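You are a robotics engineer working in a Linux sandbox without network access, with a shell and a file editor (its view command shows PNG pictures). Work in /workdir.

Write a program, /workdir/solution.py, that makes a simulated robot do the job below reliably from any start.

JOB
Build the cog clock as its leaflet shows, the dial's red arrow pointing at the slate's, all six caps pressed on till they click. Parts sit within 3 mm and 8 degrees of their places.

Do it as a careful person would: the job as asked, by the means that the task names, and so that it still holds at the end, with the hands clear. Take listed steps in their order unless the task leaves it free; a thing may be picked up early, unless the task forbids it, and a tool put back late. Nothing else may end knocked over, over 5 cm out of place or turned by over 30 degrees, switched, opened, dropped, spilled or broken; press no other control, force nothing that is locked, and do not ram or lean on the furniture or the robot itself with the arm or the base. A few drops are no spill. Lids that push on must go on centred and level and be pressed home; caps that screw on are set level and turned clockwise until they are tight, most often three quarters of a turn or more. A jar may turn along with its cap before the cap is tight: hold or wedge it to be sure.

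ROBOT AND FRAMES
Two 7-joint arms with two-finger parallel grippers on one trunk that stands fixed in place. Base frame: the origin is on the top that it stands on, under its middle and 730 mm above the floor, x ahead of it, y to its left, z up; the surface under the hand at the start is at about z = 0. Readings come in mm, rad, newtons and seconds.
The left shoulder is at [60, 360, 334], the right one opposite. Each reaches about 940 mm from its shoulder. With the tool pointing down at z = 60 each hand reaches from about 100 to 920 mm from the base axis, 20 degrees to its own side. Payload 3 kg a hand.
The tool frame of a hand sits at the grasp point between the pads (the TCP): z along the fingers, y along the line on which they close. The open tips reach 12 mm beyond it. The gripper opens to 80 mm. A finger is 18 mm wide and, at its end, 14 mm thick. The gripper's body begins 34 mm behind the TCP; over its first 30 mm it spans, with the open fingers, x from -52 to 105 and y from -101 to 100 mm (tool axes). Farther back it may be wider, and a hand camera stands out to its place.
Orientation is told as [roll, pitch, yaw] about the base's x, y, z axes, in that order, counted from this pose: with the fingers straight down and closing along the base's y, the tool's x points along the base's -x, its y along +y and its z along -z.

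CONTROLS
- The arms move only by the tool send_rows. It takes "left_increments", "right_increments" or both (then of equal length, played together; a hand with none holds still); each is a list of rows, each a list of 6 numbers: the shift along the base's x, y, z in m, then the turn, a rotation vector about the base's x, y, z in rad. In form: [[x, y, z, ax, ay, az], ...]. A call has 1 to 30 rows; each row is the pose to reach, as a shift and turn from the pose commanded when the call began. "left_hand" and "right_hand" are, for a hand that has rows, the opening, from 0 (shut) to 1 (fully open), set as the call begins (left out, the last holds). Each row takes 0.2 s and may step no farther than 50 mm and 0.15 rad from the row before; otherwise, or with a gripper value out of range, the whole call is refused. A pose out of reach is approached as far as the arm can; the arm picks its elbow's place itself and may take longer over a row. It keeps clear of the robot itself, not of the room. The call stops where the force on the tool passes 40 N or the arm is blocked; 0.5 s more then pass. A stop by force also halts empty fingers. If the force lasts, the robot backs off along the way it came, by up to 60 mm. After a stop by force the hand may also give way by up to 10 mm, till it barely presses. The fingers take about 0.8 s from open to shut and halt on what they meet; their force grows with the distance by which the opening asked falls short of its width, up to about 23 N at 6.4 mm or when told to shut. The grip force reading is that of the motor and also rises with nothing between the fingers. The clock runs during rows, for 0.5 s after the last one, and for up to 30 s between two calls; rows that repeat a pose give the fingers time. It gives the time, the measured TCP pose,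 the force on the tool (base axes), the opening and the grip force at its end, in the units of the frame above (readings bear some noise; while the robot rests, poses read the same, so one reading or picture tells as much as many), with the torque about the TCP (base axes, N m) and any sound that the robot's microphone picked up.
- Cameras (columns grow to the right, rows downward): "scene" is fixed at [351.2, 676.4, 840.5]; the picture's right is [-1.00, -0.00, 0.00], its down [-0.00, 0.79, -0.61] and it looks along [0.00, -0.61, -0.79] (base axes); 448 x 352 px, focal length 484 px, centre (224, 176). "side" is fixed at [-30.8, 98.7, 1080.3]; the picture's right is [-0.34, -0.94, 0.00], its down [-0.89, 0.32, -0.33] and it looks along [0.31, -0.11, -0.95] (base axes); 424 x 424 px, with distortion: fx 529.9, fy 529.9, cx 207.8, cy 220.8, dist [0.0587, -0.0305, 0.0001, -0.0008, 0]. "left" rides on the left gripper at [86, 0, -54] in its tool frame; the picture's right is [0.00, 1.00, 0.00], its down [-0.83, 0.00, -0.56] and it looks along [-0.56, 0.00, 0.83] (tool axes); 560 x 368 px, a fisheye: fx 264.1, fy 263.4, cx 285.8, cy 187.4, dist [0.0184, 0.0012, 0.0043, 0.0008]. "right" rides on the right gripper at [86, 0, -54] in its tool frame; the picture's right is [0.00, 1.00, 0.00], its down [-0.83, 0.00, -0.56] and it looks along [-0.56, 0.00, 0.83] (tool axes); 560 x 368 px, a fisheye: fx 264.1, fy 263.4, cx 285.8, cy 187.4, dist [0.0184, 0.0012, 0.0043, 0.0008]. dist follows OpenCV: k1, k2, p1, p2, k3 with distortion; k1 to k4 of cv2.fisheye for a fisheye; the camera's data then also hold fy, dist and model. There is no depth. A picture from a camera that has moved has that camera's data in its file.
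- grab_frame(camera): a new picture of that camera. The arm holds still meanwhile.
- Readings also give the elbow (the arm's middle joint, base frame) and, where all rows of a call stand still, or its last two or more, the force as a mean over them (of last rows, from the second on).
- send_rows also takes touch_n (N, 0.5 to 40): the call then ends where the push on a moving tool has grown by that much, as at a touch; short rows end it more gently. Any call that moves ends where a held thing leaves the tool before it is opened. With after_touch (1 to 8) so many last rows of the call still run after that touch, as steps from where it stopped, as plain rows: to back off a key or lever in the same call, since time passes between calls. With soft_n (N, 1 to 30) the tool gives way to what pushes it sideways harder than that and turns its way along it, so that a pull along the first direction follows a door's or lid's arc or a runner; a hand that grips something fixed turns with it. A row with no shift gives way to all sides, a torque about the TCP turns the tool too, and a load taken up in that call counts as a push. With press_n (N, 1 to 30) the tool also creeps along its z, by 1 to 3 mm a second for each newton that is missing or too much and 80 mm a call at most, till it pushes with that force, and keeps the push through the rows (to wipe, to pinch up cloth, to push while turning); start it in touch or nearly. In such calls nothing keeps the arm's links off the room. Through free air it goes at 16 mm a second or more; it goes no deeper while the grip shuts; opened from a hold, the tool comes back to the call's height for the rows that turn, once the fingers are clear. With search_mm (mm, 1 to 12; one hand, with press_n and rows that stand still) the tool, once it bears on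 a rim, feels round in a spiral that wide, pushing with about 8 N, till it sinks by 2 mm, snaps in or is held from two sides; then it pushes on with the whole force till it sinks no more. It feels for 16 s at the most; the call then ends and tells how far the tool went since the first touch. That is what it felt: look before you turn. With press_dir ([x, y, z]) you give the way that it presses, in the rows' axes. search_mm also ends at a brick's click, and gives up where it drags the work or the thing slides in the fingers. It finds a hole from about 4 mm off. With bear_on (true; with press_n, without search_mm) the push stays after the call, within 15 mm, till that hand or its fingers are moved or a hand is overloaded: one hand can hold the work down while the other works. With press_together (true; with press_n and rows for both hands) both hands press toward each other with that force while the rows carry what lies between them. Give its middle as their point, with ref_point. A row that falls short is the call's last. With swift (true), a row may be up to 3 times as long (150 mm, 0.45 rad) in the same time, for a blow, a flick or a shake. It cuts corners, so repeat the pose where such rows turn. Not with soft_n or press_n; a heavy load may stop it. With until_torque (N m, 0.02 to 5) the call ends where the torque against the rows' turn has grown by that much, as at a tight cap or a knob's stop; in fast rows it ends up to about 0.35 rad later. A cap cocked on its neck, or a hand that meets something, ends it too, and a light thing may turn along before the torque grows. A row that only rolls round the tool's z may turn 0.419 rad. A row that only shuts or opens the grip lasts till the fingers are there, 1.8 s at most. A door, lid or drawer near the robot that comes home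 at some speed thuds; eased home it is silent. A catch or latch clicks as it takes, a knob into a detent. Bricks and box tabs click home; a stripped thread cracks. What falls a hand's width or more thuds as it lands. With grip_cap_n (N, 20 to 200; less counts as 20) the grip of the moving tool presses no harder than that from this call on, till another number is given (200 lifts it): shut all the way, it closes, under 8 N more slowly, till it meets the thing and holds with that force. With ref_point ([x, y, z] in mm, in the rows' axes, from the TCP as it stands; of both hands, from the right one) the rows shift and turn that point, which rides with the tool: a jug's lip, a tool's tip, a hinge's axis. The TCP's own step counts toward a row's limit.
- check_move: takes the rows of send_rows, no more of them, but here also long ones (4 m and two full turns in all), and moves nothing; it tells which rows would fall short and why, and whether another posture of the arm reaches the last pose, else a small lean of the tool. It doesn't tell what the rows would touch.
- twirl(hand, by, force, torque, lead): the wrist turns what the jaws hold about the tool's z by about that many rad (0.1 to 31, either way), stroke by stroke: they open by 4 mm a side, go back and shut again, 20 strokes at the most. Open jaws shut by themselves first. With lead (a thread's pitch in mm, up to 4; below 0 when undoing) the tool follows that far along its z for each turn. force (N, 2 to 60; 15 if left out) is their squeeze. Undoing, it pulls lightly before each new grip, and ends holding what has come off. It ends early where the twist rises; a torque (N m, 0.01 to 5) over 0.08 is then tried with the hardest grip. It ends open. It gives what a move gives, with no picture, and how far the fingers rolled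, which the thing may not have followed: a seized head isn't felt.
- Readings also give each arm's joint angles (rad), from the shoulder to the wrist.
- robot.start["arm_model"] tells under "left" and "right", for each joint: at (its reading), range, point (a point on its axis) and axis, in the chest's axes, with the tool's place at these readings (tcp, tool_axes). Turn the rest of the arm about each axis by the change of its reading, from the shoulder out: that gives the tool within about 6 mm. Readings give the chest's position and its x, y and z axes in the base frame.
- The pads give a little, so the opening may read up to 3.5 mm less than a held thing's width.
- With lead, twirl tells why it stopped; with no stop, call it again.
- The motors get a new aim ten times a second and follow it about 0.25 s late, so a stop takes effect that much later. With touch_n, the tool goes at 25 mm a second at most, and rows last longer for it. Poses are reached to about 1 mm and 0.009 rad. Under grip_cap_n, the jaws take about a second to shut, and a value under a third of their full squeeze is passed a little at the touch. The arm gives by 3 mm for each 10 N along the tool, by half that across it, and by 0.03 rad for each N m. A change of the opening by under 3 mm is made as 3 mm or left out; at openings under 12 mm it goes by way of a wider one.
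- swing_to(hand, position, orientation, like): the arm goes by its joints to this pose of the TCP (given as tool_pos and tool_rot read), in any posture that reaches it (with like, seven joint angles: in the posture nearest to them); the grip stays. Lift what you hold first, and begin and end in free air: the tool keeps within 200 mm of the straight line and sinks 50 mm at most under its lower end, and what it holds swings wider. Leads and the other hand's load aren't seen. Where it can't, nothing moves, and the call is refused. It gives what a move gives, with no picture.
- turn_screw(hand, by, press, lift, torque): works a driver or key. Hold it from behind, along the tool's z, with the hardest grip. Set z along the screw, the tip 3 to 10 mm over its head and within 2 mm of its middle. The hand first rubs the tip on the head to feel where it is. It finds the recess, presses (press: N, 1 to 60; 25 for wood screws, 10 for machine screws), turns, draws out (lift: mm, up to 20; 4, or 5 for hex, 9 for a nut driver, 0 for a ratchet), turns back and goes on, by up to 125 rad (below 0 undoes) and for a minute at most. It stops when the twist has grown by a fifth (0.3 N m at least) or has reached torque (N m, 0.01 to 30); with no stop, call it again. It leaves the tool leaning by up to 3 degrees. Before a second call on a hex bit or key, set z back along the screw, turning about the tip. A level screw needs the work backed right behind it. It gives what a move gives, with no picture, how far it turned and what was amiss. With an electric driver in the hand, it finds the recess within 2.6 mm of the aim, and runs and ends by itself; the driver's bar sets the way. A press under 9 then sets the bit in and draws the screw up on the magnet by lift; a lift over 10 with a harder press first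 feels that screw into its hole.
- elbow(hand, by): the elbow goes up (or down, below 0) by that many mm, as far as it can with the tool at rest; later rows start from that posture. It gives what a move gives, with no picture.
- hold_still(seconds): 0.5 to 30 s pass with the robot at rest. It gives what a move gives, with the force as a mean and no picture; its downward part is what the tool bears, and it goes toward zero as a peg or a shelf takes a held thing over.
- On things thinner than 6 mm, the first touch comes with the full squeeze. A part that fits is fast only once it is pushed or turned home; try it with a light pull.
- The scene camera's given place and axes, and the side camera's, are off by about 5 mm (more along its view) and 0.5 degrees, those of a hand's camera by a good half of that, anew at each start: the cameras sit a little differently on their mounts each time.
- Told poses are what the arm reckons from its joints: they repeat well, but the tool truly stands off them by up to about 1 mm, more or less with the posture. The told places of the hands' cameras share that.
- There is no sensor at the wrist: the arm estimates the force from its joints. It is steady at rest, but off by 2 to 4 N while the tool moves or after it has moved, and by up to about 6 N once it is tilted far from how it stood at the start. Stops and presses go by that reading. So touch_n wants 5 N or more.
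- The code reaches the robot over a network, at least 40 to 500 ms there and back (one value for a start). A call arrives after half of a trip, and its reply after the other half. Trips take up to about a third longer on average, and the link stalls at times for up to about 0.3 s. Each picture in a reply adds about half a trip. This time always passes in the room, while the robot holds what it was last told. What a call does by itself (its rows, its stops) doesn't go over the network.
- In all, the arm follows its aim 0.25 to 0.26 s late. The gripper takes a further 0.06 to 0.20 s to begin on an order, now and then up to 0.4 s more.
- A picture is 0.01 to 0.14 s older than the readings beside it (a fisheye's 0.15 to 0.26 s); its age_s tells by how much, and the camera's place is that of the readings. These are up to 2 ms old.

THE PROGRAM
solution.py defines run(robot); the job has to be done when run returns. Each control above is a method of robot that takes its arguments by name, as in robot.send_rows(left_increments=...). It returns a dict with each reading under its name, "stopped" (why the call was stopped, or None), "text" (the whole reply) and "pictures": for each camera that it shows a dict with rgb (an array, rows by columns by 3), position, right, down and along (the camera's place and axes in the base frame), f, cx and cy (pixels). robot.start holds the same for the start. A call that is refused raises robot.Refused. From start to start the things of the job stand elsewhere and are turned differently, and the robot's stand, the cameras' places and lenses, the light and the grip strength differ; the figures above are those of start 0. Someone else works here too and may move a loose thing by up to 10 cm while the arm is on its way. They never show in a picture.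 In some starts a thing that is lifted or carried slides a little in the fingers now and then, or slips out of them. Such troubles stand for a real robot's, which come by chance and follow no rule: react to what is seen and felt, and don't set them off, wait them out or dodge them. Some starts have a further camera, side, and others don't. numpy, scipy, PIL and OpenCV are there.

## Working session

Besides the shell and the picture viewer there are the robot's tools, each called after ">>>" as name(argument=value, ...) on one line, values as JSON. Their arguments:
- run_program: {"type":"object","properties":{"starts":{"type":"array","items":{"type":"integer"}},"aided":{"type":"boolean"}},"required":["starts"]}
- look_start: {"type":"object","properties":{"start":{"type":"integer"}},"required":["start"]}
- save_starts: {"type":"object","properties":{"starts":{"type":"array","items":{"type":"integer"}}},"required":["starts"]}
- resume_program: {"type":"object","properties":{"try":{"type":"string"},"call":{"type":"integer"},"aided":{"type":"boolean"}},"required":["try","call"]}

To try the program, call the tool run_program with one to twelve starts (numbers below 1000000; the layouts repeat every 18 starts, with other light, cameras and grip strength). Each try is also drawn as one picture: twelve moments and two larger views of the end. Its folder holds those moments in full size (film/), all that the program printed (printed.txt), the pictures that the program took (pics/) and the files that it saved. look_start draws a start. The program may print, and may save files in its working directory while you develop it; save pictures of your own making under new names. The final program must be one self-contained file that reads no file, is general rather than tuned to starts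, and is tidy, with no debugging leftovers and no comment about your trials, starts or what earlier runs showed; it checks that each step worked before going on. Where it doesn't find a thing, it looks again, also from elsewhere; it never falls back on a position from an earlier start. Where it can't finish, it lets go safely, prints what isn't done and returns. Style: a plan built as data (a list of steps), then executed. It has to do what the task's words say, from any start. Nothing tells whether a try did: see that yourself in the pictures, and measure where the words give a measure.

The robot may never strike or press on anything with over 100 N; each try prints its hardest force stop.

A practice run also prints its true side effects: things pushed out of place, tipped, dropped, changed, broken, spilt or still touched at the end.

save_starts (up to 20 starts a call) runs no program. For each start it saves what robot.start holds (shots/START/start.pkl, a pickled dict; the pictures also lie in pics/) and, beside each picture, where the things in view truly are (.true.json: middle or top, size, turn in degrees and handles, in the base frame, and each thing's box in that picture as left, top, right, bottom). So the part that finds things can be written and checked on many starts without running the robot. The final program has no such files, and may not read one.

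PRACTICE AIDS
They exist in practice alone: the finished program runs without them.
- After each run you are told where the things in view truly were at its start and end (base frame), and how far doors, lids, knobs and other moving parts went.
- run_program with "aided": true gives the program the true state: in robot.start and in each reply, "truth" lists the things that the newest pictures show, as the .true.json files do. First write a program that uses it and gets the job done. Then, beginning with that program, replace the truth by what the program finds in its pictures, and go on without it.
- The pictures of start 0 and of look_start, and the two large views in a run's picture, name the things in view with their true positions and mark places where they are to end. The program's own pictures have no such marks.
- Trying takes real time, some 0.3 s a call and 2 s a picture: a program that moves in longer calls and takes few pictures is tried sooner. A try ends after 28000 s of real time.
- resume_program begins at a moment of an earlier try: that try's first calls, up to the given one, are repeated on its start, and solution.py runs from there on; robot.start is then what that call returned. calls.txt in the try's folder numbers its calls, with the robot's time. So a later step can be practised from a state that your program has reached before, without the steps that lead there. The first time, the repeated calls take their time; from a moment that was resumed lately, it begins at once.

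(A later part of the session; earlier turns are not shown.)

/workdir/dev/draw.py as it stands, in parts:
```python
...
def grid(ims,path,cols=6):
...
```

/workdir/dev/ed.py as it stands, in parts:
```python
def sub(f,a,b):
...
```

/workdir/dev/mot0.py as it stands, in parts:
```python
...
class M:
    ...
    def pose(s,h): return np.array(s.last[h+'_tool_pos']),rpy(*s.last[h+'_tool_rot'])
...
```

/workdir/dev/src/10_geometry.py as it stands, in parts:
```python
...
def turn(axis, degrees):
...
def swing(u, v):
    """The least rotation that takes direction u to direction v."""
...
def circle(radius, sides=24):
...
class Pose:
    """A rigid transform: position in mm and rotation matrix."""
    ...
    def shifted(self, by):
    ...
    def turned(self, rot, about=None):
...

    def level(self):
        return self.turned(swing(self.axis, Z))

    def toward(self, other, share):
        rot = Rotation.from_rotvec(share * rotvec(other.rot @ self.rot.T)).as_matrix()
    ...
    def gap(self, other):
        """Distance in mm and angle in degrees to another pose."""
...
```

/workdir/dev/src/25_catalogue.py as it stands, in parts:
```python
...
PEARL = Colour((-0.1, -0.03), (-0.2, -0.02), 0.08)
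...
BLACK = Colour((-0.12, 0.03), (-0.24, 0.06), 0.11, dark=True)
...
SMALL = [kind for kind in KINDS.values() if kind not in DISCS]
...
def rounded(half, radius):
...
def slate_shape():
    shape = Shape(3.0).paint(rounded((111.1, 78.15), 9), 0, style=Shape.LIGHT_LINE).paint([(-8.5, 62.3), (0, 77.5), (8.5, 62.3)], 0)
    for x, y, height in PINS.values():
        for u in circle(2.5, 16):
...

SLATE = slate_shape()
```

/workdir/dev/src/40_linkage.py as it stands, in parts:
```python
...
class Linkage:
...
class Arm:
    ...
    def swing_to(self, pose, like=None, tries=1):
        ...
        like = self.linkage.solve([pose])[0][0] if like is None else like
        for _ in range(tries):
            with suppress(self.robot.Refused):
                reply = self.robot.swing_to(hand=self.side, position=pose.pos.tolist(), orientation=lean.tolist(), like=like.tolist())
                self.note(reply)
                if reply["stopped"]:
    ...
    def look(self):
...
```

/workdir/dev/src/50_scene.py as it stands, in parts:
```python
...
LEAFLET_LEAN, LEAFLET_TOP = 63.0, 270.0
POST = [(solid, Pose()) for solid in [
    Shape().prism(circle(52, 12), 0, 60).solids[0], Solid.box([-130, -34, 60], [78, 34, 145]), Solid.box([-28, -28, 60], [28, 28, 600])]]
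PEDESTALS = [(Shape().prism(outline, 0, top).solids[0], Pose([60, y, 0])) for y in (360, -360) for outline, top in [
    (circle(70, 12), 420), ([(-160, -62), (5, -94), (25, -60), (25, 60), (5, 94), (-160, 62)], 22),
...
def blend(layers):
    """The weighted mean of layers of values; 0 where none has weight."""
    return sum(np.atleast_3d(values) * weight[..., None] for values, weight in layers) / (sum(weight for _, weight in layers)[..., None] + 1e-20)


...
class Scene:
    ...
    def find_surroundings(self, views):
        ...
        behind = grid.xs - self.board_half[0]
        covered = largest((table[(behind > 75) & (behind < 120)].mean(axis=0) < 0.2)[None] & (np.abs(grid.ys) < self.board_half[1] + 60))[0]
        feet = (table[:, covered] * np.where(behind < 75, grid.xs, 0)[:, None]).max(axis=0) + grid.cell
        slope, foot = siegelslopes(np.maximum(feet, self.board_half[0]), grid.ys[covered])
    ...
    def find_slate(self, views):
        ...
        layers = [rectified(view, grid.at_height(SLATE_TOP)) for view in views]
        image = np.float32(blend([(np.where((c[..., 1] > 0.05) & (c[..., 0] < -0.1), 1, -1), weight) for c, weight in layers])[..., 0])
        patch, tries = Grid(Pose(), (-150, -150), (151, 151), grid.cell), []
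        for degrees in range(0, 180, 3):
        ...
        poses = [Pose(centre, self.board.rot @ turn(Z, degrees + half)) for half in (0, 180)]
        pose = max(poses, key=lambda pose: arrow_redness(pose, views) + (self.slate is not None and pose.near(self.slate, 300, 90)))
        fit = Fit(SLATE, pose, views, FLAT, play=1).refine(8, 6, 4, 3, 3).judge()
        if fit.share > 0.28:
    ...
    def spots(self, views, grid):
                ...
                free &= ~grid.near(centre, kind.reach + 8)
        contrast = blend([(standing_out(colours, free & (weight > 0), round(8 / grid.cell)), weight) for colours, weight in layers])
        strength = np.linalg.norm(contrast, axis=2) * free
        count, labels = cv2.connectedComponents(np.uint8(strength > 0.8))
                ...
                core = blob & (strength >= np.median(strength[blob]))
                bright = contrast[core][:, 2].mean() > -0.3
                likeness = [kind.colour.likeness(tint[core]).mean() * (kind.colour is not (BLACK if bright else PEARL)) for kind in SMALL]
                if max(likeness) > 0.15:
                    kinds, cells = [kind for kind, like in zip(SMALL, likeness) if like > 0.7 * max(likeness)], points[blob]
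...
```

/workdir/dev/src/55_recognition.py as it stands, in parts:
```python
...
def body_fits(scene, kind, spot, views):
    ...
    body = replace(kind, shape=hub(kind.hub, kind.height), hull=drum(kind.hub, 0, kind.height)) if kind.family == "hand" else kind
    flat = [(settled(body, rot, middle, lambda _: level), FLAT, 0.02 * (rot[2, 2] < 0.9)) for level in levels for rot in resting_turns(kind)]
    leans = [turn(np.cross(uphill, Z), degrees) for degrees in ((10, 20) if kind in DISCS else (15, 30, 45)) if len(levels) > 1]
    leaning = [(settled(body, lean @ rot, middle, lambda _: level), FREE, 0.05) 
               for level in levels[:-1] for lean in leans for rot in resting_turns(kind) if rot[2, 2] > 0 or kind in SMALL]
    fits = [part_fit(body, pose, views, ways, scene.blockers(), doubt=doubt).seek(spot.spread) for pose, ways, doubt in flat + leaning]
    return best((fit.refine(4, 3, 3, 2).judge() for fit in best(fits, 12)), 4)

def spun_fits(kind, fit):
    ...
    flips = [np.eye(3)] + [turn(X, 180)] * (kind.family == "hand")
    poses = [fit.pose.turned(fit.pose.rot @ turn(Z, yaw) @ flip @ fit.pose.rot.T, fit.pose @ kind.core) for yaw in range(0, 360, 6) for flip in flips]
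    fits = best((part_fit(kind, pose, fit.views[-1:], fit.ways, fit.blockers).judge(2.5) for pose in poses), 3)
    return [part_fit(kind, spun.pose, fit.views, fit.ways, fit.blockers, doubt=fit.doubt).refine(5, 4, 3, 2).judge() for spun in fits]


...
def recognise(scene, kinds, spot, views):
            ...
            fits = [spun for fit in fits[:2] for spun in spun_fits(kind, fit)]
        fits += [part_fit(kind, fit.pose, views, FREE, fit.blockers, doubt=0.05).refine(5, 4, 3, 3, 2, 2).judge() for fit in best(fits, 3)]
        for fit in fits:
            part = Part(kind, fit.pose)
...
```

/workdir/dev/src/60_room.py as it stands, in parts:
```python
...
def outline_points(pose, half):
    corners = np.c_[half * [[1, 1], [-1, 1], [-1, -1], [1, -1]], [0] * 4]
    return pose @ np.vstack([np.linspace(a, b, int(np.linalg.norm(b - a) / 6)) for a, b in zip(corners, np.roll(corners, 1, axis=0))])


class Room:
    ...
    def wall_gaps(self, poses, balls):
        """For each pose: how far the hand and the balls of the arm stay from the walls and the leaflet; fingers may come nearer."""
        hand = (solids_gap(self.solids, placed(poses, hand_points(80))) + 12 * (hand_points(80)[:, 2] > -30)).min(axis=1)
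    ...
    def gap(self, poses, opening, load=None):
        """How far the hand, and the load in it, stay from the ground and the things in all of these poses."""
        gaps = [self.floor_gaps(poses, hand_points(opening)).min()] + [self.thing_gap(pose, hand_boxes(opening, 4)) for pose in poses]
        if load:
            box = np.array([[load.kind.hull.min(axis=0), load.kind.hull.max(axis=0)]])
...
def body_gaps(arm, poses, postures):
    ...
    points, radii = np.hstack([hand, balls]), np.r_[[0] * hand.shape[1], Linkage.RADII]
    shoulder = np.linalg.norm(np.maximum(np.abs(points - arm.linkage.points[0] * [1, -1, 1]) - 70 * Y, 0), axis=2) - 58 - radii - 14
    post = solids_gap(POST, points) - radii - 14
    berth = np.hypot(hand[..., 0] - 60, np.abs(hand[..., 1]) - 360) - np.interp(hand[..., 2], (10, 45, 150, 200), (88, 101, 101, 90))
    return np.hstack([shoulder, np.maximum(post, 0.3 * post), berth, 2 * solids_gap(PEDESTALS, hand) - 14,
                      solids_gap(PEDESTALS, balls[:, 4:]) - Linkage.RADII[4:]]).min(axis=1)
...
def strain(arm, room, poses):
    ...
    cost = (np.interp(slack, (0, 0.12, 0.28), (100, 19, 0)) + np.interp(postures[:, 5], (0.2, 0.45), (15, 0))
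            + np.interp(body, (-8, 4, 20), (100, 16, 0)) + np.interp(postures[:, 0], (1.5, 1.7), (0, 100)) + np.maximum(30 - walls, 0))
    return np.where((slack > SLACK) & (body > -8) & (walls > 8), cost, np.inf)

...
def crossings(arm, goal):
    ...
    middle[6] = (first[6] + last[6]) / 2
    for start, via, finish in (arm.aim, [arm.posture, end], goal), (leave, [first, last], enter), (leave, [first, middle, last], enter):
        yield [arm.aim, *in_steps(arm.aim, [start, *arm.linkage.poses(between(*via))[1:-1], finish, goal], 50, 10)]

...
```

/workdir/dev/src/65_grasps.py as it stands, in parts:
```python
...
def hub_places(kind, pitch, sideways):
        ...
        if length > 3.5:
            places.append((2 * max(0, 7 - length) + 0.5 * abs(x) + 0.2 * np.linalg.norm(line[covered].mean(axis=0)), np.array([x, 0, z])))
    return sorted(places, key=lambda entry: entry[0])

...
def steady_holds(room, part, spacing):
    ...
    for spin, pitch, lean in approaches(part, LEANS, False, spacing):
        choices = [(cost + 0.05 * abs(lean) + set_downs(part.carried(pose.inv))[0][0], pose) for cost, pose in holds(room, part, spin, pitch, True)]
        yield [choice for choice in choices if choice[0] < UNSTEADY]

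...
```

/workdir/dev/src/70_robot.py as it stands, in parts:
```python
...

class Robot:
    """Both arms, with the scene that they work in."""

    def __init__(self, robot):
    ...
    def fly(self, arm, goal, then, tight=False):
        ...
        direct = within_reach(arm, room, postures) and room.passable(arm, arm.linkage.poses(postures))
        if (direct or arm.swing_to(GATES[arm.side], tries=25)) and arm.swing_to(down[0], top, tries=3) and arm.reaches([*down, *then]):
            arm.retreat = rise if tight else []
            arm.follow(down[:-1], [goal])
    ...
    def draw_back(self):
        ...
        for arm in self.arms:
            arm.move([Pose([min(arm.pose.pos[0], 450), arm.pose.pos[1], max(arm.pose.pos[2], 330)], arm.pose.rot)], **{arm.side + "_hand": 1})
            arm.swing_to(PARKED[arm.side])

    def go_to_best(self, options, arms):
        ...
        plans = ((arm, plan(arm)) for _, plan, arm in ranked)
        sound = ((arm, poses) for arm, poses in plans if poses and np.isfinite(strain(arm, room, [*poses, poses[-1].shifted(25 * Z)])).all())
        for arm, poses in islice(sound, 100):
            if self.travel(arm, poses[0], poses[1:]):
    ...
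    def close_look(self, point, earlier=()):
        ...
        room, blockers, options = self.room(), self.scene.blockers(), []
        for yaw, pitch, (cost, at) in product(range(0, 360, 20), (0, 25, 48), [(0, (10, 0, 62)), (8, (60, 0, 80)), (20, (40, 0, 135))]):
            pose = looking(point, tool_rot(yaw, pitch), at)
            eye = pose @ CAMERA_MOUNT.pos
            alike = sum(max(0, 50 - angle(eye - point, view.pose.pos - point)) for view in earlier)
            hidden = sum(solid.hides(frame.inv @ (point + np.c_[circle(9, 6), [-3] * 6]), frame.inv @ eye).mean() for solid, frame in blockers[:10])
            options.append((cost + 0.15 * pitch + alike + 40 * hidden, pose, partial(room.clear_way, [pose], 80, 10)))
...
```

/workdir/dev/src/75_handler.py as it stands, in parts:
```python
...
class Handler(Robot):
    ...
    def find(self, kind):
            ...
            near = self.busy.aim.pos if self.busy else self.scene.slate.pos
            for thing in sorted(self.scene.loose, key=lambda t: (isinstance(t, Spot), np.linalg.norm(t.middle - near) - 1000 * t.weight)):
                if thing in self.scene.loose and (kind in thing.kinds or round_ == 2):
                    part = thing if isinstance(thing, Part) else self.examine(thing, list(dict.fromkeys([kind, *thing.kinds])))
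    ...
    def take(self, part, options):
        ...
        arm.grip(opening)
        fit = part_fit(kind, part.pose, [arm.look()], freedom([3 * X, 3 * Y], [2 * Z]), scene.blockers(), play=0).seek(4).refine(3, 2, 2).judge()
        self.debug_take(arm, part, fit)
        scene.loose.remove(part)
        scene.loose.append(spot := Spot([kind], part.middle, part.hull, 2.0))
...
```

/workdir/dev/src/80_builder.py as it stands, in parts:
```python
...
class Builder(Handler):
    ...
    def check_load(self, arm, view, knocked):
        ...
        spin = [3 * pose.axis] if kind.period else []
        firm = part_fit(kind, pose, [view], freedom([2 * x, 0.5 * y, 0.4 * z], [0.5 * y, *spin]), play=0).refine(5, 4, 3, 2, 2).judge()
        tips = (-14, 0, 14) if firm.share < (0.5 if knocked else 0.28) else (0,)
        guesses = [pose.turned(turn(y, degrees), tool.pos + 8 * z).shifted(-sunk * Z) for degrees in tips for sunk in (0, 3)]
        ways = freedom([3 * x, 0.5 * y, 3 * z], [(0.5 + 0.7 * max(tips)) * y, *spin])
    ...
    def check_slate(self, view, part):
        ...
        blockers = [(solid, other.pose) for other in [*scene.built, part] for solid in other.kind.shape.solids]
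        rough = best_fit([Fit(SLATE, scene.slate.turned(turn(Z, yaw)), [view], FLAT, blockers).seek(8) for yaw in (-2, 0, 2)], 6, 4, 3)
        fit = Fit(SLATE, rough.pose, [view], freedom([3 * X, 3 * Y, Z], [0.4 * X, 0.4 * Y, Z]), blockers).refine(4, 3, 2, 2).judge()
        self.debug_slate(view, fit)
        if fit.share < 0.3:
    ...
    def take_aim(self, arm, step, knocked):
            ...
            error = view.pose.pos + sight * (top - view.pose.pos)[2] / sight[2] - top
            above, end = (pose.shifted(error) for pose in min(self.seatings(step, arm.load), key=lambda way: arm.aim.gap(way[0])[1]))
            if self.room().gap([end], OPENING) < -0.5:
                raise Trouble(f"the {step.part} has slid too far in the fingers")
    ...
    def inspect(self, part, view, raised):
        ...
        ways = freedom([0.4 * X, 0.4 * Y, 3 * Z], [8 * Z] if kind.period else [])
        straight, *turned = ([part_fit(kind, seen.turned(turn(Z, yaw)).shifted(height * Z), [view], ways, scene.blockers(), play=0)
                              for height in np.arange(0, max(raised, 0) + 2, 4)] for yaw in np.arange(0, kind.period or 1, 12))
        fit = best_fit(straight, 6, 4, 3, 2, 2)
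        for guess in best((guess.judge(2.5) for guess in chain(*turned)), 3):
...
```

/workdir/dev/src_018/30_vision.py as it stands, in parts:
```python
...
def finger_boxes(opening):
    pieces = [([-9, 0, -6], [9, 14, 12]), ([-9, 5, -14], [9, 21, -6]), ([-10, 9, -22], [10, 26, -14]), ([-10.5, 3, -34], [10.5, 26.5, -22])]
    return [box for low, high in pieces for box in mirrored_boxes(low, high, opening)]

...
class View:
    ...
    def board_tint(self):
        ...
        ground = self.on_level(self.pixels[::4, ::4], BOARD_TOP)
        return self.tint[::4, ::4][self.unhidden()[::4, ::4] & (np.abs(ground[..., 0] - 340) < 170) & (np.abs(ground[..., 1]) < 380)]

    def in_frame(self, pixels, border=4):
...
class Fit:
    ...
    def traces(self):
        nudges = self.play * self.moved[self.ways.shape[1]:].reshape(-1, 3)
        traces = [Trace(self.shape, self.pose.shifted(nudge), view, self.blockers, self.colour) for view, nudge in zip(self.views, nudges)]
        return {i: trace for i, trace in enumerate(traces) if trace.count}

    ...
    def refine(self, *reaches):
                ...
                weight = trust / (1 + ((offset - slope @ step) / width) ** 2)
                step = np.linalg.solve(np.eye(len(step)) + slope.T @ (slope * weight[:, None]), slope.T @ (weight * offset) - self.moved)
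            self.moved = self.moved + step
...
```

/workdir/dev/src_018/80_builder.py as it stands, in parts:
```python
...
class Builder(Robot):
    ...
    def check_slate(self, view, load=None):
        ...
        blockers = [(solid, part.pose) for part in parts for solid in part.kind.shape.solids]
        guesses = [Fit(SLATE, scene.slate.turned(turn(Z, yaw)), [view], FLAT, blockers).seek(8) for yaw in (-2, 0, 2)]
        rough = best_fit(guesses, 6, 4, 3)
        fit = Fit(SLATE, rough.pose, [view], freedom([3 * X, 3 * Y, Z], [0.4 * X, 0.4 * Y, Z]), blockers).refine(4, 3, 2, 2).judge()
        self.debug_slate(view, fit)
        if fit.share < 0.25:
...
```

```bash
cd /workdir && cp -r dev/src dev/src_036 && cat > /tmp/e.py <<'EOF'
from ed import *
sub('10_geometry.py','''    def level(self):
        return self.turned(swing(self.axis, Z))

''','')
sub('25_catalogue.py','''    shape = Shape(3.0).paint(rounded((111.1, 78.15), 9), 0, style=Shape.LIGHT_LINE).paint([(-8.5, 62.3), (0, 77.5), (8.5, 62.3)], 0)
''','''    border, arrow = rounded((111.1, 78.15), 9), [(-8.5, 62.3), (0, 77.5), (8.5, 62.3)]
    shape = Shape(3.0).paint(border, 0, style=Shape.LIGHT_LINE).paint(arrow, 0)
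''')
f='30_vision.py'
sub(f,'''([-9, 5, -14], [9, 21, -6]), ([-10, 9, -22]''','''([-9, 5, -14], [9, 21, -6]),
              ([-10, 9, -22]''')
sub(f,'''        return self.tint[::4, ::4][self.unhidden()[::4, ::4] & (np.abs(ground[..., 0] - 340) < 170) & (np.abs(ground[..., 1]) < 380)]
''','''        middle = (np.abs(ground[..., 0] - 340) < 170) & (np.abs(ground[..., 1]) < 380)
        return self.tint[::4, ::4][self.unhidden()[::4, ::4] & middle]
''')
sub(f,'self.blockers, self.colour) for view, nudge in','self.blockers, self.colour)\n                  for view, nudge in')
sub(f,'''                step = np.linalg.solve(np.eye(len(step)) + slope.T @ (slope * weight[:, None]), slope.T''','''                stiffness = np.eye(len(step)) + slope.T @ (slope * weight[:, None])
                step = np.linalg.solve(stiffness, slope.T''')
f='40_linkage.py'
sub(f,'''        for _ in range(tries):
            with suppress(self.robot.Refused):
                reply = self.robot.swing_to(hand=self.side, position=pose.pos.tolist(), orientation=lean.tolist(), like=like.tolist())
''','''        order = dict(hand=self.side, position=pose.pos.tolist(), orientation=lean.tolist(), like=like.tolist())
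        for _ in range(tries):
            with suppress(self.robot.Refused):
                reply = self.robot.swing_to(**order)
''')
f='50_scene.py'
sub(f,'''POST = [(solid, Pose()) for solid in [
    Shape().prism(circle(52, 12), 0, 60).solids[0], Solid.box([-130, -34, 60], [78, 34, 145]), Solid.box([-28, -28, 60], [28, 28, 600])]]
''','''POST = [(solid, Pose()) for solid in [Shape().prism(circle(52, 12), 0, 60).solids[0],
                                      Solid.box([-130, -34, 60], [78, 34, 145]), Solid.box([-28, -28, 60], [28, 28, 600])]]
''')
sub(f,'''    return sum(np.atleast_3d(values) * weight[..., None] for values, weight in layers) / (sum(weight for _, weight in layers)[..., None] + 1e-20)
''','''    total = sum(weight for _, weight in layers)[..., None] + 1e-20
    return sum(np.atleast_3d(values) * weight[..., None] for values, weight in layers) / total
''')
sub(f,'''        covered = largest((table[(behind > 75) & (behind < 120)].mean(axis=0) < 0.2)[None] & (np.abs(grid.ys) < self.board_half[1] + 60))[0]
''','''        hidden = table[(behind > 75) & (behind < 120)].mean(axis=0) < 0.2
        covered = largest(hidden[None] & (np.abs(grid.ys) < self.board_half[1] + 60))[0]
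''')
sub(f,'''        image = np.float32(blend([(np.where((c[..., 1] > 0.05) & (c[..., 0] < -0.1), 1, -1), weight) for c, weight in layers])[..., 0])
''','''        bluish = [(np.where((colours[..., 1] > 0.05) & (colours[..., 0] < -0.1), 1, -1), weight) for colours, weight in layers]
        image = np.float32(blend(bluish)[..., 0])
''')
sub(f,'''        pose = max(poses, key=lambda pose: arrow_redness(pose, views) + (self.slate is not None and pose.near(self.slate, 300, 90)))
        fit = Fit(SLATE, pose, views''','''        merits = [arrow_redness(pose, views) + (self.slate is not None and pose.near(self.slate, 300, 90)) for pose in poses]
        fit = Fit(SLATE, poses[np.argmax(merits)], views''')
sub(f,'''        contrast = blend([(standing_out(colours, free & (weight > 0), round(8 / grid.cell)), weight) for colours, weight in layers])
''','''        step = round(8 / grid.cell)
        contrast = blend([(standing_out(colours, free & (weight > 0), step), weight) for colours, weight in layers])
''')
sub(f,'''                bright = contrast[core][:, 2].mean() > -0.3
                likeness = [kind.colour.likeness(tint[core]).mean() * (kind.colour is not (BLACK if bright else PEARL)) for kind in SMALL]
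''','''                ruled_out = BLACK if contrast[core][:, 2].mean() > -0.3 else PEARL
                likeness = [kind.colour.likeness(tint[core]).mean() * (kind.colour is not ruled_out) for kind in SMALL]
''')
f='55_recognition.py'
sub(f,'0.02 * (rot[2, 2] < 0.9)) for level in','0.02 * (rot[2, 2] < 0.9))\n            for level in')
sub(f,'FREE, 0.05) \n','FREE, 0.05)\n')
sub(f,'.seek(spot.spread) for pose, ways','.seek(spot.spread)\n            for pose, ways')
sub(f,'fit.pose @ kind.core) for yaw in','fit.pose @ kind.core)\n             for yaw in')
sub(f,'.refine(5, 4, 3, 2).judge() for spun in fits]','.refine(5, 4, 3, 2).judge()\n            for spun in fits]')
sub(f,'.refine(5, 4, 3, 3, 2, 2).judge() for fit in','.refine(5, 4, 3, 3, 2, 2).judge()\n                 for fit in')
f='60_room.py'
sub(f,'''    return pose @ np.vstack([np.linspace(a, b, int(np.linalg.norm(b - a) / 6)) for a, b in zip(corners, np.roll(corners, 1, axis=0))])
''','''    sides = zip(corners, np.roll(corners, 1, axis=0))
    return pose @ np.vstack([np.linspace(a, b, int(np.linalg.norm(b - a) / 6)) for a, b in sides])
''')
sub(f,'how far the hand and the balls of the arm stay from the walls and the leaflet; fingers may come nearer.','how far the hand and the arm\'s balls stay from the walls and the leaflet; fingers may come nearer.')
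sub(f,'''        gaps = [self.floor_gaps(poses, hand_points(opening)).min()] + [self.thing_gap(pose, hand_boxes(opening, 4)) for pose in poses]
''','''        boxes = hand_boxes(opening, 4)
        gaps = [self.floor_gaps(poses, hand_points(opening)).min()] + [self.thing_gap(pose, boxes) for pose in poses]
''')
sub(f,'''    shoulder = np.linalg.norm(np.maximum(np.abs(points - arm.linkage.points[0] * [1, -1, 1]) - 70 * Y, 0), axis=2) - 58 - radii - 14
''','''    other = arm.linkage.points[0] * [1, -1, 1]
    shoulder = np.linalg.norm(np.maximum(np.abs(points - other) - 70 * Y, 0), axis=2) - 58 - radii - 14
''')
sub(f,'''    berth = np.hypot(hand[..., 0] - 60, np.abs(hand[..., 1]) - 360) - np.interp(hand[..., 2], (10, 45, 150, 200), (88, 101, 101, 90))
''','''    kept = np.interp(hand[..., 2], (10, 45, 150, 200), (88, 101, 101, 90))
    berth = np.hypot(hand[..., 0] - 60, np.abs(hand[..., 1]) - 360) - kept
''')
sub(f,'''(100, 16, 0)) + np.interp(postures[:, 0], (1.5, 1.7), (0, 100)) + np.maximum(30 - walls, 0))''','''(100, 16, 0)) + np.interp(postures[:, 0], (1.5, 1.7), (0, 100))
            + np.maximum(30 - walls, 0))''')
sub(f,'''    for start, via, finish in (arm.aim, [arm.posture, end], goal), (leave, [first, last], enter), (leave, [first, middle, last], enter):
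''','''    routes = [(arm.aim, [arm.posture, end], goal), (leave, [first, last], enter), (leave, [first, middle, last], enter)]
    for start, via, finish in routes:
''')
f='65_grasps.py'
sub(f,'''            places.append((2 * max(0, 7 - length) + 0.5 * abs(x) + 0.2 * np.linalg.norm(line[covered].mean(axis=0)), np.array([x, 0, z])))
''','''            cost = 2 * max(0, 7 - length) + 0.5 * abs(x) + 0.2 * np.linalg.norm(line[covered].mean(axis=0))
            places.append((cost, np.array([x, 0, z])))
''')
sub(f,'[0][0], pose) for cost, pose in holds(room, part, spin, pitch, True)]','[0][0], pose)\n                   for cost, pose in holds(room, part, spin, pitch, sideways=True)]')
f='70_robot.py'
sub(f,'''        if (direct or arm.swing_to(GATES[arm.side], tries=25)) and arm.swing_to(down[0], top, tries=3) and arm.reaches([*down, *then]):
''','''        aloft = (direct or arm.swing_to(GATES[arm.side], tries=25)) and arm.swing_to(down[0], top, tries=3)
        if aloft and arm.reaches([*down, *then]):
''')
sub(f,'''            arm.move([Pose([min(arm.pose.pos[0], 450), arm.pose.pos[1], max(arm.pose.pos[2], 330)], arm.pose.rot)], **{arm.side + "_hand": 1})
''','''            x, y, z = arm.pose.pos
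            arm.move([Pose([min(x, 450), y, max(z, 330)], arm.pose.rot)], **{arm.side + "_hand": 1})
''')
sub(f,'for arm, poses in plans if poses and','for arm, poses in plans\n                 if poses and')
sub(f,'''        for yaw, pitch, (cost, at) in product(range(0, 360, 20), (0, 25, 48), [(0, (10, 0, 62)), (8, (60, 0, 80)), (20, (40, 0, 135))]):
''','''        around = point + np.c_[circle(9, 6), [-3] * 6]
        for yaw, pitch, (cost, at) in product(range(0, 360, 20), (0, 25, 48), CLOSE_BY):
''')
sub(f,'frame.inv @ (point + np.c_[circle(9, 6), [-3] * 6]), frame.inv @ eye)','frame.inv @ around, frame.inv @ eye)')
sub(f,'''

class Robot:''','''
# Where a thing may lie in the tool's frame for a close look, as (cost, place).
CLOSE_BY = [(0, (10, 0, 62)), (8, (60, 0, 80)), (20, (40, 0, 135))]


class Robot:''')
f='75_handler.py'
sub(f,'''            for thing in sorted(self.scene.loose, key=lambda t: (isinstance(t, Spot), np.linalg.norm(t.middle - near) - 1000 * t.weight)):
''','''            likeliest = sorted(self.scene.loose, key=lambda thing: np.linalg.norm(thing.middle - near) - 1000 * thing.weight)
            for thing in sorted(likeliest, key=lambda thing: isinstance(thing, Spot)):
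''')
sub(f,'''        fit = part_fit(kind, part.pose, [arm.look()], freedom([3 * X, 3 * Y], [2 * Z]), scene.blockers(), play=0).seek(4).refine(3, 2, 2).judge()
''','''        fit = part_fit(kind, part.pose, [arm.look()], freedom([3 * X, 3 * Y], [2 * Z]), scene.blockers(), play=0)
        fit.seek(4).refine(3, 2, 2).judge()
''')
f='80_builder.py'
sub(f,'''[0.5 * y, *spin]), play=0).refine(5, 4, 3, 2, 2).judge()
''','''[0.5 * y, *spin]), play=0)
        firm.refine(5, 4, 3, 2, 2).judge()
''')
sub(f,'''        rough = best_fit([Fit(SLATE, scene.slate.turned(turn(Z, yaw)), [view], FLAT, blockers).seek(8) for yaw in (-2, 0, 2)], 6, 4, 3)
        fit = Fit(SLATE, rough.pose, [view], freedom([3 * X, 3 * Y, Z], [0.4 * X, 0.4 * Y, Z]), blockers).refine(4, 3, 2, 2).judge()
''','''        guesses = [Fit(SLATE, scene.slate.turned(turn(Z, yaw)), [view], FLAT, blockers).seek(8) for yaw in (-2, 0, 2)]
        ways = freedom([3 * X, 3 * Y, Z], [0.4 * X, 0.4 * Y, Z])
        fit = Fit(SLATE, best_fit(guesses, 6, 4, 3).pose, [view], ways, blockers).refine(4, 3, 2, 2).judge()
''')
sub(f,'''            above, end = (pose.shifted(error) for pose in min(self.seatings(step, arm.load), key=lambda way: arm.aim.gap(way[0])[1]))
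''','''            nearest = min(self.seatings(step, arm.load), key=lambda way: arm.aim.gap(way[0])[1])
            above, end = (pose.shifted(error) for pose in nearest)
''')
between(f,'        straight, *turned = (','        fit = best_fit(straight','''        guesses = [[seen.turned(turn(Z, yaw)).shifted(height * Z) for height in np.arange(0, max(raised, 0) + 2, 4)]
                   for yaw in np.arange(0, kind.period or 1, 12)]
        straight, *turned = ([part_fit(kind, pose, [view], ways, scene.blockers(), play=0) for pose in row] for row in guesses)
''')
EOF
PYTHONPATH=/workdir/dev python /tmp/e.py; python dev/build.py final; awk 'length>130{print FNR": "$0}' solution.py; python -c "import ast;ast.parse(open('/workdir/solution.py').read())"; python dev/build.py dev/dbg.py; cd dev; timeout 200 python t_dial.py | tail -1; cat brief.py
```

```text
[('teal whee', 434.0, -223.0), ('small bra', 457.0, -499.0), ('big brass', 330.0, 142.0), ('big steel', 250.0, -258.0), ('dial', 332.0, -286.0), ('copper wh', 476.0, 161.0)]
import sys,re
# brief.py run [from-call]: the log without the routine lines
for d in sys.argv[1].split(','):
    lo=int(sys.argv[2]) if len(sys.argv)>2 else 0; n=0; checks=0; print('==',d)
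    for l in open(f'/workdir/runs/{d}/log.txt'):
        m=re.match(r'\s*(?:# |STEP |[a-z]+ |MOVED )(\d+)',l); n=int(m.group(1)) if m else n
        if n<lo: continue
        w=l.split()
        if w[0]=='#' and w[2]=='check': checks+=1; continue
        if w[0]=='slate' and float(w[1][2:])>0.4: continue
        if w[0]=='load' and 'SLID' not in l and float(w[4][2:])>0.3: continue
        if w[0]=='entry' and w[2]=='True': continue
        if w[0]=='#' and 'touch' in l.split(' w ')[-1] : continue
        if w[0]=='#' and 'snap' in l: continue
        if w[0]=='seated' and abs(float(w[2]))<1.5: continue
        if w[0]=='confirm' and float(w[3][2:])>0.3: continue
        if not lo:
            if w[0]=='examine' and 'None' not in l and 'tilt 0' in l: continue
            if w[0]=='take' and 'None' not in l and w[-1]<'4s' and len(w[-1])<3 and not checks: continue
            if w[0]=='STEP': print(f"[{w[1]} {' '.join(w[2:-4])}]",end=' '); continue
        print((f'({checks} checks)' if checks else '')+re.sub(r"[',]",'',l.rstrip())[:170]); checks=0
```

>>> run_program(starts=[35,43,57,83,98,117])

```text
start 35: the program ran to its end; ended at 1538 s after 1137 calls; force stops 0; side effects: none; picture: runs/037_start35/film.png
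truly, at the start (base frame, mm): slate plaque middle [315.0, -50.0, 52.0], turned -90.0 degrees; big brass wheel middle [421.0, 239.0, 18.0], turned 24.0 degrees; copper wheel middle [446.0, 145.0, 18.0], turned -97.0 degrees; short spacer middle [178.0, 112.0, 17.0], turned 108.0 degrees; big steel wheel middle [403.0, -393.0, 18.0], turned -11.0 degrees; teal wheel middle [427.0, -215.0, 18.0], turned 65.0 degrees; short spacer middle [148.0, 243.0, 17.0], turned 157.0 degrees; small brass wheel middle [309.0, 158.0, 18.0], turned 157.0 degrees; middle spacer middle [248.0, 120.0, 22.0], turned -56.0 degrees; tall spacer middle [96.0, 257.0, 15.0], turned -123.0 degrees; clock dial middle [285.0, -342.0, 18.0], turned -90.0 degrees; hour hand middle [173.0, -379.0, 17.0], turned 37.0 degrees; minute hand middle [153.0, -52.0, 17.0], turned 122.0 degrees; pearl cap middle [96.0, 77.0, 6.0], turned 122.0 degrees; pearl cap middle [120.0, -222.0, 6.0], turned -175.0 degrees; pearl cap middle [149.0, 190.0, 18.0], turned -31.0 degrees
truly, at the end (base frame, mm): slate plaque middle [314.0, -54.0, 52.0], turned -90.0 degrees; big brass wheel middle [344.0, 10.0, 30.0], turned 30.0 degrees; copper wheel middle [290.0, 22.0, 40.0], turned -161.0 degrees; short spacer middle [332.0, -132.0, 29.0], turned 92.0 degrees; big steel wheel middle [280.0, -116.0, 30.0], turned -89.0 degrees; teal wheel middle [332.0, -132.0, 40.0], turned 180.0 degrees; short spacer middle [290.0, 22.0, 29.0], turned 138.0 degrees; small brass wheel middle [366.0, -104.0, 50.0], turned 149.0 degrees; middle spacer middle [366.0, -104.0, 34.0], turned -56.0 degrees; tall spacer middle [315.0, -54.0, 39.0], turned -108.0 degrees; clock dial middle [314.0, -54.0, 60.0], turned -90.0 degrees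; hour hand middle [320.0, -45.0, 71.0], turned -33.0 degrees; minute hand middle [323.0, -68.0, 80.0], turned -149.0 degrees; pearl cap middle [290.0, 22.0, 52.0], turned 124.0 degrees; pearl cap middle [367.0, -104.0, 62.0], turned -166.0 degrees; pearl cap middle [281.0, -116.0, 42.0], turned -65.0 degrees
The clock is built.

start 43: the program ran to its end; ended at 1635 s after 1006 calls; force stops 0; side effects: none; picture: runs/037_start43/film.png
truly, at the start (base frame, mm): slate plaque middle [357.0, -22.0, 52.0], turned -91.0 degrees; big brass wheel middle [447.0, 287.0, 18.0], turned -91.0 degrees; copper wheel middle [454.0, 201.0, 18.0], turned 1.0 degrees; short spacer middle [197.0, 111.0, 17.0], turned -155.0 degrees; big steel wheel middle [543.0, -353.0, 6.0], turned -142.0 degrees; teal wheel middle [406.0, -221.0, 18.0], turned -54.0 degrees; short spacer middle [246.0, 114.0, 17.0], turned 174.0 degrees; small brass wheel middle [354.0, 196.0, 18.0], turned 172.0 degrees; middle spacer middle [271.0, 232.0, 22.0], turned 128.0 degrees; tall spacer middle [324.0, 373.0, 8.0], turned -12.0 degrees; clock dial middle [322.0, -314.0, 18.0], turned -91.0 degrees; hour hand middle [239.0, -312.0, 17.0], turned 123.0 degrees; minute hand middle [237.0, 23.0, 17.0], turned 136.0 degrees; pearl cap middle [160.0, 255.0, 6.0], turned 13.0 degrees; pearl cap middle [183.0, -157.0, 18.0], turned 57.0 degrees; pearl cap middle [217.0, 214.0, 18.0], turned 84.0 degrees
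truly, at the end (base frame, mm): slate plaque middle [355.0, -23.0, 52.0], turned -91.0 degrees; big brass wheel middle [386.0, 40.0, 30.0], turned -91.0 degrees; copper wheel middle [332.0, 53.0, 40.0], turned -90.0 degrees; short spacer middle [370.0, -102.0, 29.0], turned -154.0 degrees; big steel wheel middle [319.0, -85.0, 30.0], turned -91.0 degrees; teal wheel middle [370.0, -101.0, 40.0], turned -2.0 degrees; short spacer middle [332.0, 53.0, 29.0], turned 100.0 degrees; small brass wheel middle [406.0, -74.0, 50.0], turned 149.0 degrees; middle spacer middle [406.0, -74.0, 34.0], turned 130.0 degrees; tall spacer middle [355.0, -23.0, 39.0], turned 29.0 degrees; clock dial middle [355.0, -23.0, 60.0], turned -92.0 degrees; hour hand middle [360.0, -14.0, 71.0], turned -34.0 degrees; minute hand middle [363.0, -38.0, 79.0], turned -151.0 degrees; pearl cap middle [370.0, -101.0, 52.0], turned 83.0 degrees; pearl cap middle [386.0, 40.0, 42.0], turned 144.0 degrees; pearl cap middle [332.0, 53.0, 52.0], turned 97.0 degrees
The clock is built.

start 57: the program ran to its end; ended at 1332 s after 1038 calls; force stops 0; side effects: none; picture: runs/037_start57/film.png
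truly, at the start (base frame, mm): slate plaque middle [365.0, 0.0, 52.0], turned -90.0 degrees; big brass wheel middle [515.0, 280.0, 18.0], turned 162.0 degrees; copper wheel middle [362.0, 295.0, 18.0], turned -66.0 degrees; short spacer middle [218.0, 334.0, 17.0], turned 16.0 degrees; big steel wheel middle [511.0, -363.0, 18.0], turned -135.0 degrees; teal wheel middle [385.0, -180.0, 18.0], turned 108.0 degrees; short spacer middle [131.0, 146.0, 5.0], turned 149.0 degrees; small brass wheel middle [389.0, 175.0, 18.0], turned 67.0 degrees; middle spacer middle [305.0, 397.0, 10.0], turned 113.0 degrees; tall spacer middle [177.0, 349.0, 15.0], turned -161.0 degrees; clock dial middle [327.0, -335.0, 18.0], turned -95.0 degrees; hour hand middle [230.0, -52.0, 17.0], turned 40.0 degrees; minute hand middle [110.0, -151.0, 5.0], turned -53.0 degrees; pearl cap middle [237.0, 165.0, 18.0], turned -90.0 degrees; pearl cap middle [209.0, -200.0, 18.0], turned 5.0 degrees; pearl cap middle [253.0, 202.0, 18.0], turned 15.0 degrees
truly, at the end (base frame, mm): slate plaque middle [367.0, -1.0, 52.0], turned -90.0 degrees; big brass wheel middle [397.0, 62.0, 30.0], turned -150.0 degrees; copper wheel middle [343.0, 75.0, 40.0], turned -90.0 degrees; short spacer middle [384.0, -80.0, 29.0], turned -60.0 degrees; big steel wheel middle [333.0, -64.0, 30.0], turned -161.0 degrees; teal wheel middle [384.0, -80.0, 40.0], turned 90.0 degrees; short spacer middle [343.0, 75.0, 29.0], turned -90.0 degrees; small brass wheel middle [419.0, -51.0, 50.0], turned 29.0 degrees; middle spacer middle [418.0, -51.0, 34.0], turned 107.0 degrees; tall spacer middle [367.0, -1.0, 39.0], turned -169.0 degrees; clock dial middle [367.0, -1.0, 60.0], turned -93.0 degrees; hour hand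 middle [373.0, 7.0, 71.0], turned -33.0 degrees; minute hand middle [375.0, -15.0, 80.0], turned -150.0 degrees; pearl cap middle [397.0, 63.0, 42.0], turned -58.0 degrees; pearl cap middle [333.0, -63.0, 42.0], turned 19.0 degrees; pearl cap middle [343.0, 75.0, 52.0], turned 41.0 degrees
teal wheel: the teal wheel slipped out of the fingers
cap: the cap slipped out of the fingers
cap: the fingers met something on their way to the cap
The clock is built.

start 83: the program ran to its end; ended at 1479 s after 922 calls; force stops 0; side effects: none; picture: runs/037_start83/film.png
truly, at the start (base frame, mm): slate plaque middle [365.0, 0.0, 52.0], turned -90.0 degrees; big brass wheel middle [445.0, 283.0, 18.0], turned 20.0 degrees; copper wheel middle [411.0, 187.0, 18.0], turned 106.0 degrees; short spacer middle [193.0, 174.0, 17.0], turned 23.0 degrees; big steel wheel middle [463.0, -350.0, 18.0], turned 78.0 degrees; teal wheel middle [462.0, -227.0, 18.0], turned -34.0 degrees; short spacer middle [228.0, 403.0, 5.0], turned 171.0 degrees; small brass wheel middle [492.0, 64.0, 18.0], turned -74.0 degrees; middle spacer middle [204.0, 283.0, 22.0], turned 118.0 degrees; tall spacer middle [215.0, 219.0, 27.0], turned 173.0 degrees; clock dial middle [335.0, -292.0, 18.0], turned -90.0 degrees; hour hand middle [203.0, -316.0, 17.0], turned -130.0 degrees; minute hand middle [205.0, -53.0, 17.0], turned -67.0 degrees; pearl cap middle [220.0, 125.0, 18.0], turned 61.0 degrees; pearl cap middle [181.0, -173.0, 6.0], turned 175.0 degrees; pearl cap middle [263.0, 193.0, 18.0], turned 103.0 degrees
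truly, at the end (base frame, mm): slate plaque middle [363.0, 0.0, 52.0], turned -90.0 degrees; big brass wheel middle [393.0, 63.0, 30.0], turned 30.0 degrees; copper wheel middle [339.0, 75.0, 40.0], turned 54.0 degrees; short spacer middle [339.0, 76.0, 29.0], turned 2.0 degrees; big steel wheel middle [328.0, -63.0, 30.0], turned 126.0 degrees; teal wheel middle [379.0, -78.0, 40.0], turned 0.0 degrees; short spacer middle [379.0, -79.0, 29.0], turned 142.0 degrees; small brass wheel middle [414.0, -51.0, 50.0], turned -91.0 degrees; middle spacer middle [414.0, -51.0, 34.0], turned 117.0 degrees; tall spacer middle [363.0, 0.0, 39.0], turned 176.0 degrees; clock dial middle [363.0, -1.0, 60.0], turned -87.0 degrees; hour hand middle [368.0, 9.0, 71.0], turned -32.0 degrees; minute hand middle [371.0, -15.0, 80.0], turned -150.0 degrees; pearl cap middle [329.0, -62.0, 42.0], turned 46.0 degrees; pearl cap middle [363.0, 0.0, 91.0], turned 175.0 degrees; pearl cap middle [339.0, 76.0, 52.0], turned 90.0 degrees
The clock is built.

start 98: the program ran to its end; ended at 1618 s after 1258 calls; force stops 0; side effects: none; picture: runs/037_start98/film.png
truly, at the start (base frame, mm): slate plaque middle [371.0, 19.0, 52.0], turned -88.0 degrees; big brass wheel middle [423.0, 360.0, 18.0], turned 165.0 degrees; copper wheel middle [380.0, 231.0, 18.0], turned -61.0 degrees; short spacer middle [166.0, 447.0, 5.0], turned 161.0 degrees; big steel wheel middle [385.0, -294.0, 18.0], turned 96.0 degrees; teal wheel middle [499.0, -206.0, 6.0], turned 81.0 degrees; short spacer middle [159.0, 272.0, 17.0], turned -40.0 degrees; small brass wheel middle [302.0, 254.0, 18.0], turned -106.0 degrees; middle spacer middle [161.0, 173.0, 22.0], turned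 -88.0 degrees; tall spacer middle [91.0, 203.0, 15.0], turned -8.0 degrees; clock dial middle [285.0, -242.0, 18.0], turned -90.0 degrees; hour hand middle [33.0, -218.0, 5.0], turned 47.0 degrees; minute hand middle [181.0, 72.0, 17.0], turned 127.0 degrees; pearl cap middle [37.0, 198.0, 6.0], turned 49.0 degrees; pearl cap middle [173.0, -56.0, 18.0], turned 117.0 degrees; pearl cap middle [5.0, 236.0, 6.0], turned 105.0 degrees
truly, at the end (base frame, mm): slate plaque middle [372.0, 20.0, 52.0], turned -88.0 degrees; big brass wheel middle [399.0, 85.0, 30.0], turned 152.0 degrees; copper wheel middle [345.0, 95.0, 40.0], turned -88.0 degrees; short spacer middle [392.0, -57.0, 29.0], turned 107.0 degrees; big steel wheel middle [341.0, -43.0, 30.0], turned -15.0 degrees; teal wheel middle [392.0, -57.0, 40.0], turned 92.0 degrees; short spacer middle [345.0, 95.0, 29.0], turned -109.0 degrees; small brass wheel middle [426.0, -27.0, 50.0], turned 156.0 degrees; middle spacer middle [426.0, -28.0, 34.0], turned -67.0 degrees; tall spacer middle [372.0, 20.0, 39.0], turned -7.0 degrees; clock dial middle [372.0, 20.0, 60.0], turned -88.0 degrees; hour hand middle [377.0, 30.0, 71.0], turned -31.0 degrees; minute hand middle [381.0, 6.0, 80.0], turned -148.0 degrees; pearl cap middle [392.0, -57.0, 52.0], turned 29.0 degrees; pearl cap middle [399.0, 85.0, 42.0], turned 118.0 degrees; pearl cap middle [372.0, 20.0, 91.0], turned 119.0 degrees
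short spacer: the short spacer slipped out of the fingers
short spacer: the short spacer slipped out of the fingers
short spacer: the short spacer does not show where it was
The clock is built.

start 117: the program ran to its end; ended at 2019 s after 1530 calls; force stops 0; side effects: none; picture: runs/037_start117/film.png
truly, at the start (base frame, mm): slate plaque middle [315.0, 0.0, 52.0], turned -90.0 degrees; big brass wheel middle [330.0, 300.0, 18.0], turned -123.0 degrees; copper wheel middle [402.0, 171.0, 18.0], turned -103.0 degrees; short spacer middle [153.0, 156.0, 17.0], turned -19.0 degrees; big steel wheel middle [457.0, -331.0, 18.0], turned -93.0 degrees; teal wheel middle [427.0, -235.0, 18.0], turned -17.0 degrees; short spacer middle [158.0, 200.0, 17.0], turned -78.0 degrees; small brass wheel middle [315.0, 190.0, 18.0], turned -90.0 degrees; middle spacer middle [131.0, 248.0, 10.0], turned -68.0 degrees; tall spacer middle [103.0, 168.0, 15.0], turned 104.0 degrees; clock dial middle [259.0, -278.0, 18.0], turned 155.0 degrees; hour hand middle [112.0, 46.0, 5.0], turned -128.0 degrees; minute hand middle [173.0, -52.0, 17.0], turned -167.0 degrees; pearl cap middle [63.0, 159.0, 6.0], turned -140.0 degrees; pearl cap middle [187.0, -144.0, 18.0], turned 114.0 degrees; pearl cap middle [-29.0, 111.0, 6.0], turned -106.0 degrees
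truly, at the end (base frame, mm): slate plaque middle [314.0, -3.0, 52.0], turned -90.0 degrees; big brass wheel middle [344.0, 61.0, 30.0], turned -91.0 degrees; copper wheel middle [290.0, 73.0, 40.0], turned -162.0 degrees; short spacer middle [290.0, 73.0, 29.0], turned 99.0 degrees; big steel wheel middle [280.0, -65.0, 30.0], turned -18.0 degrees; teal wheel middle [331.0, -81.0, 40.0], turned 1.0 degrees; short spacer middle [331.0, -81.0, 29.0], turned -74.0 degrees; small brass wheel middle [366.0, -53.0, 50.0], turned -90.0 degrees; middle spacer middle [366.0, -53.0, 34.0], turned -67.0 degrees; tall spacer middle [314.0, -3.0, 39.0], turned 103.0 degrees; clock dial middle [314.0, -3.0, 60.0], turned -91.0 degrees; hour hand middle [320.0, 6.0, 71.0], turned -33.0 degrees; minute hand middle [323.0, -18.0, 79.0], turned -149.0 degrees; pearl cap middle [290.0, 73.0, 52.0], turned -122.0 degrees; pearl cap middle [280.0, -65.0, 42.0], turned 72.0 degrees; pearl cap middle [331.0, -81.0, 52.0], turned -171.0 degrees
cap: the fingers met something on their way to the cap
cap: the fingers met something on their way to the cap
The clock is built.
```

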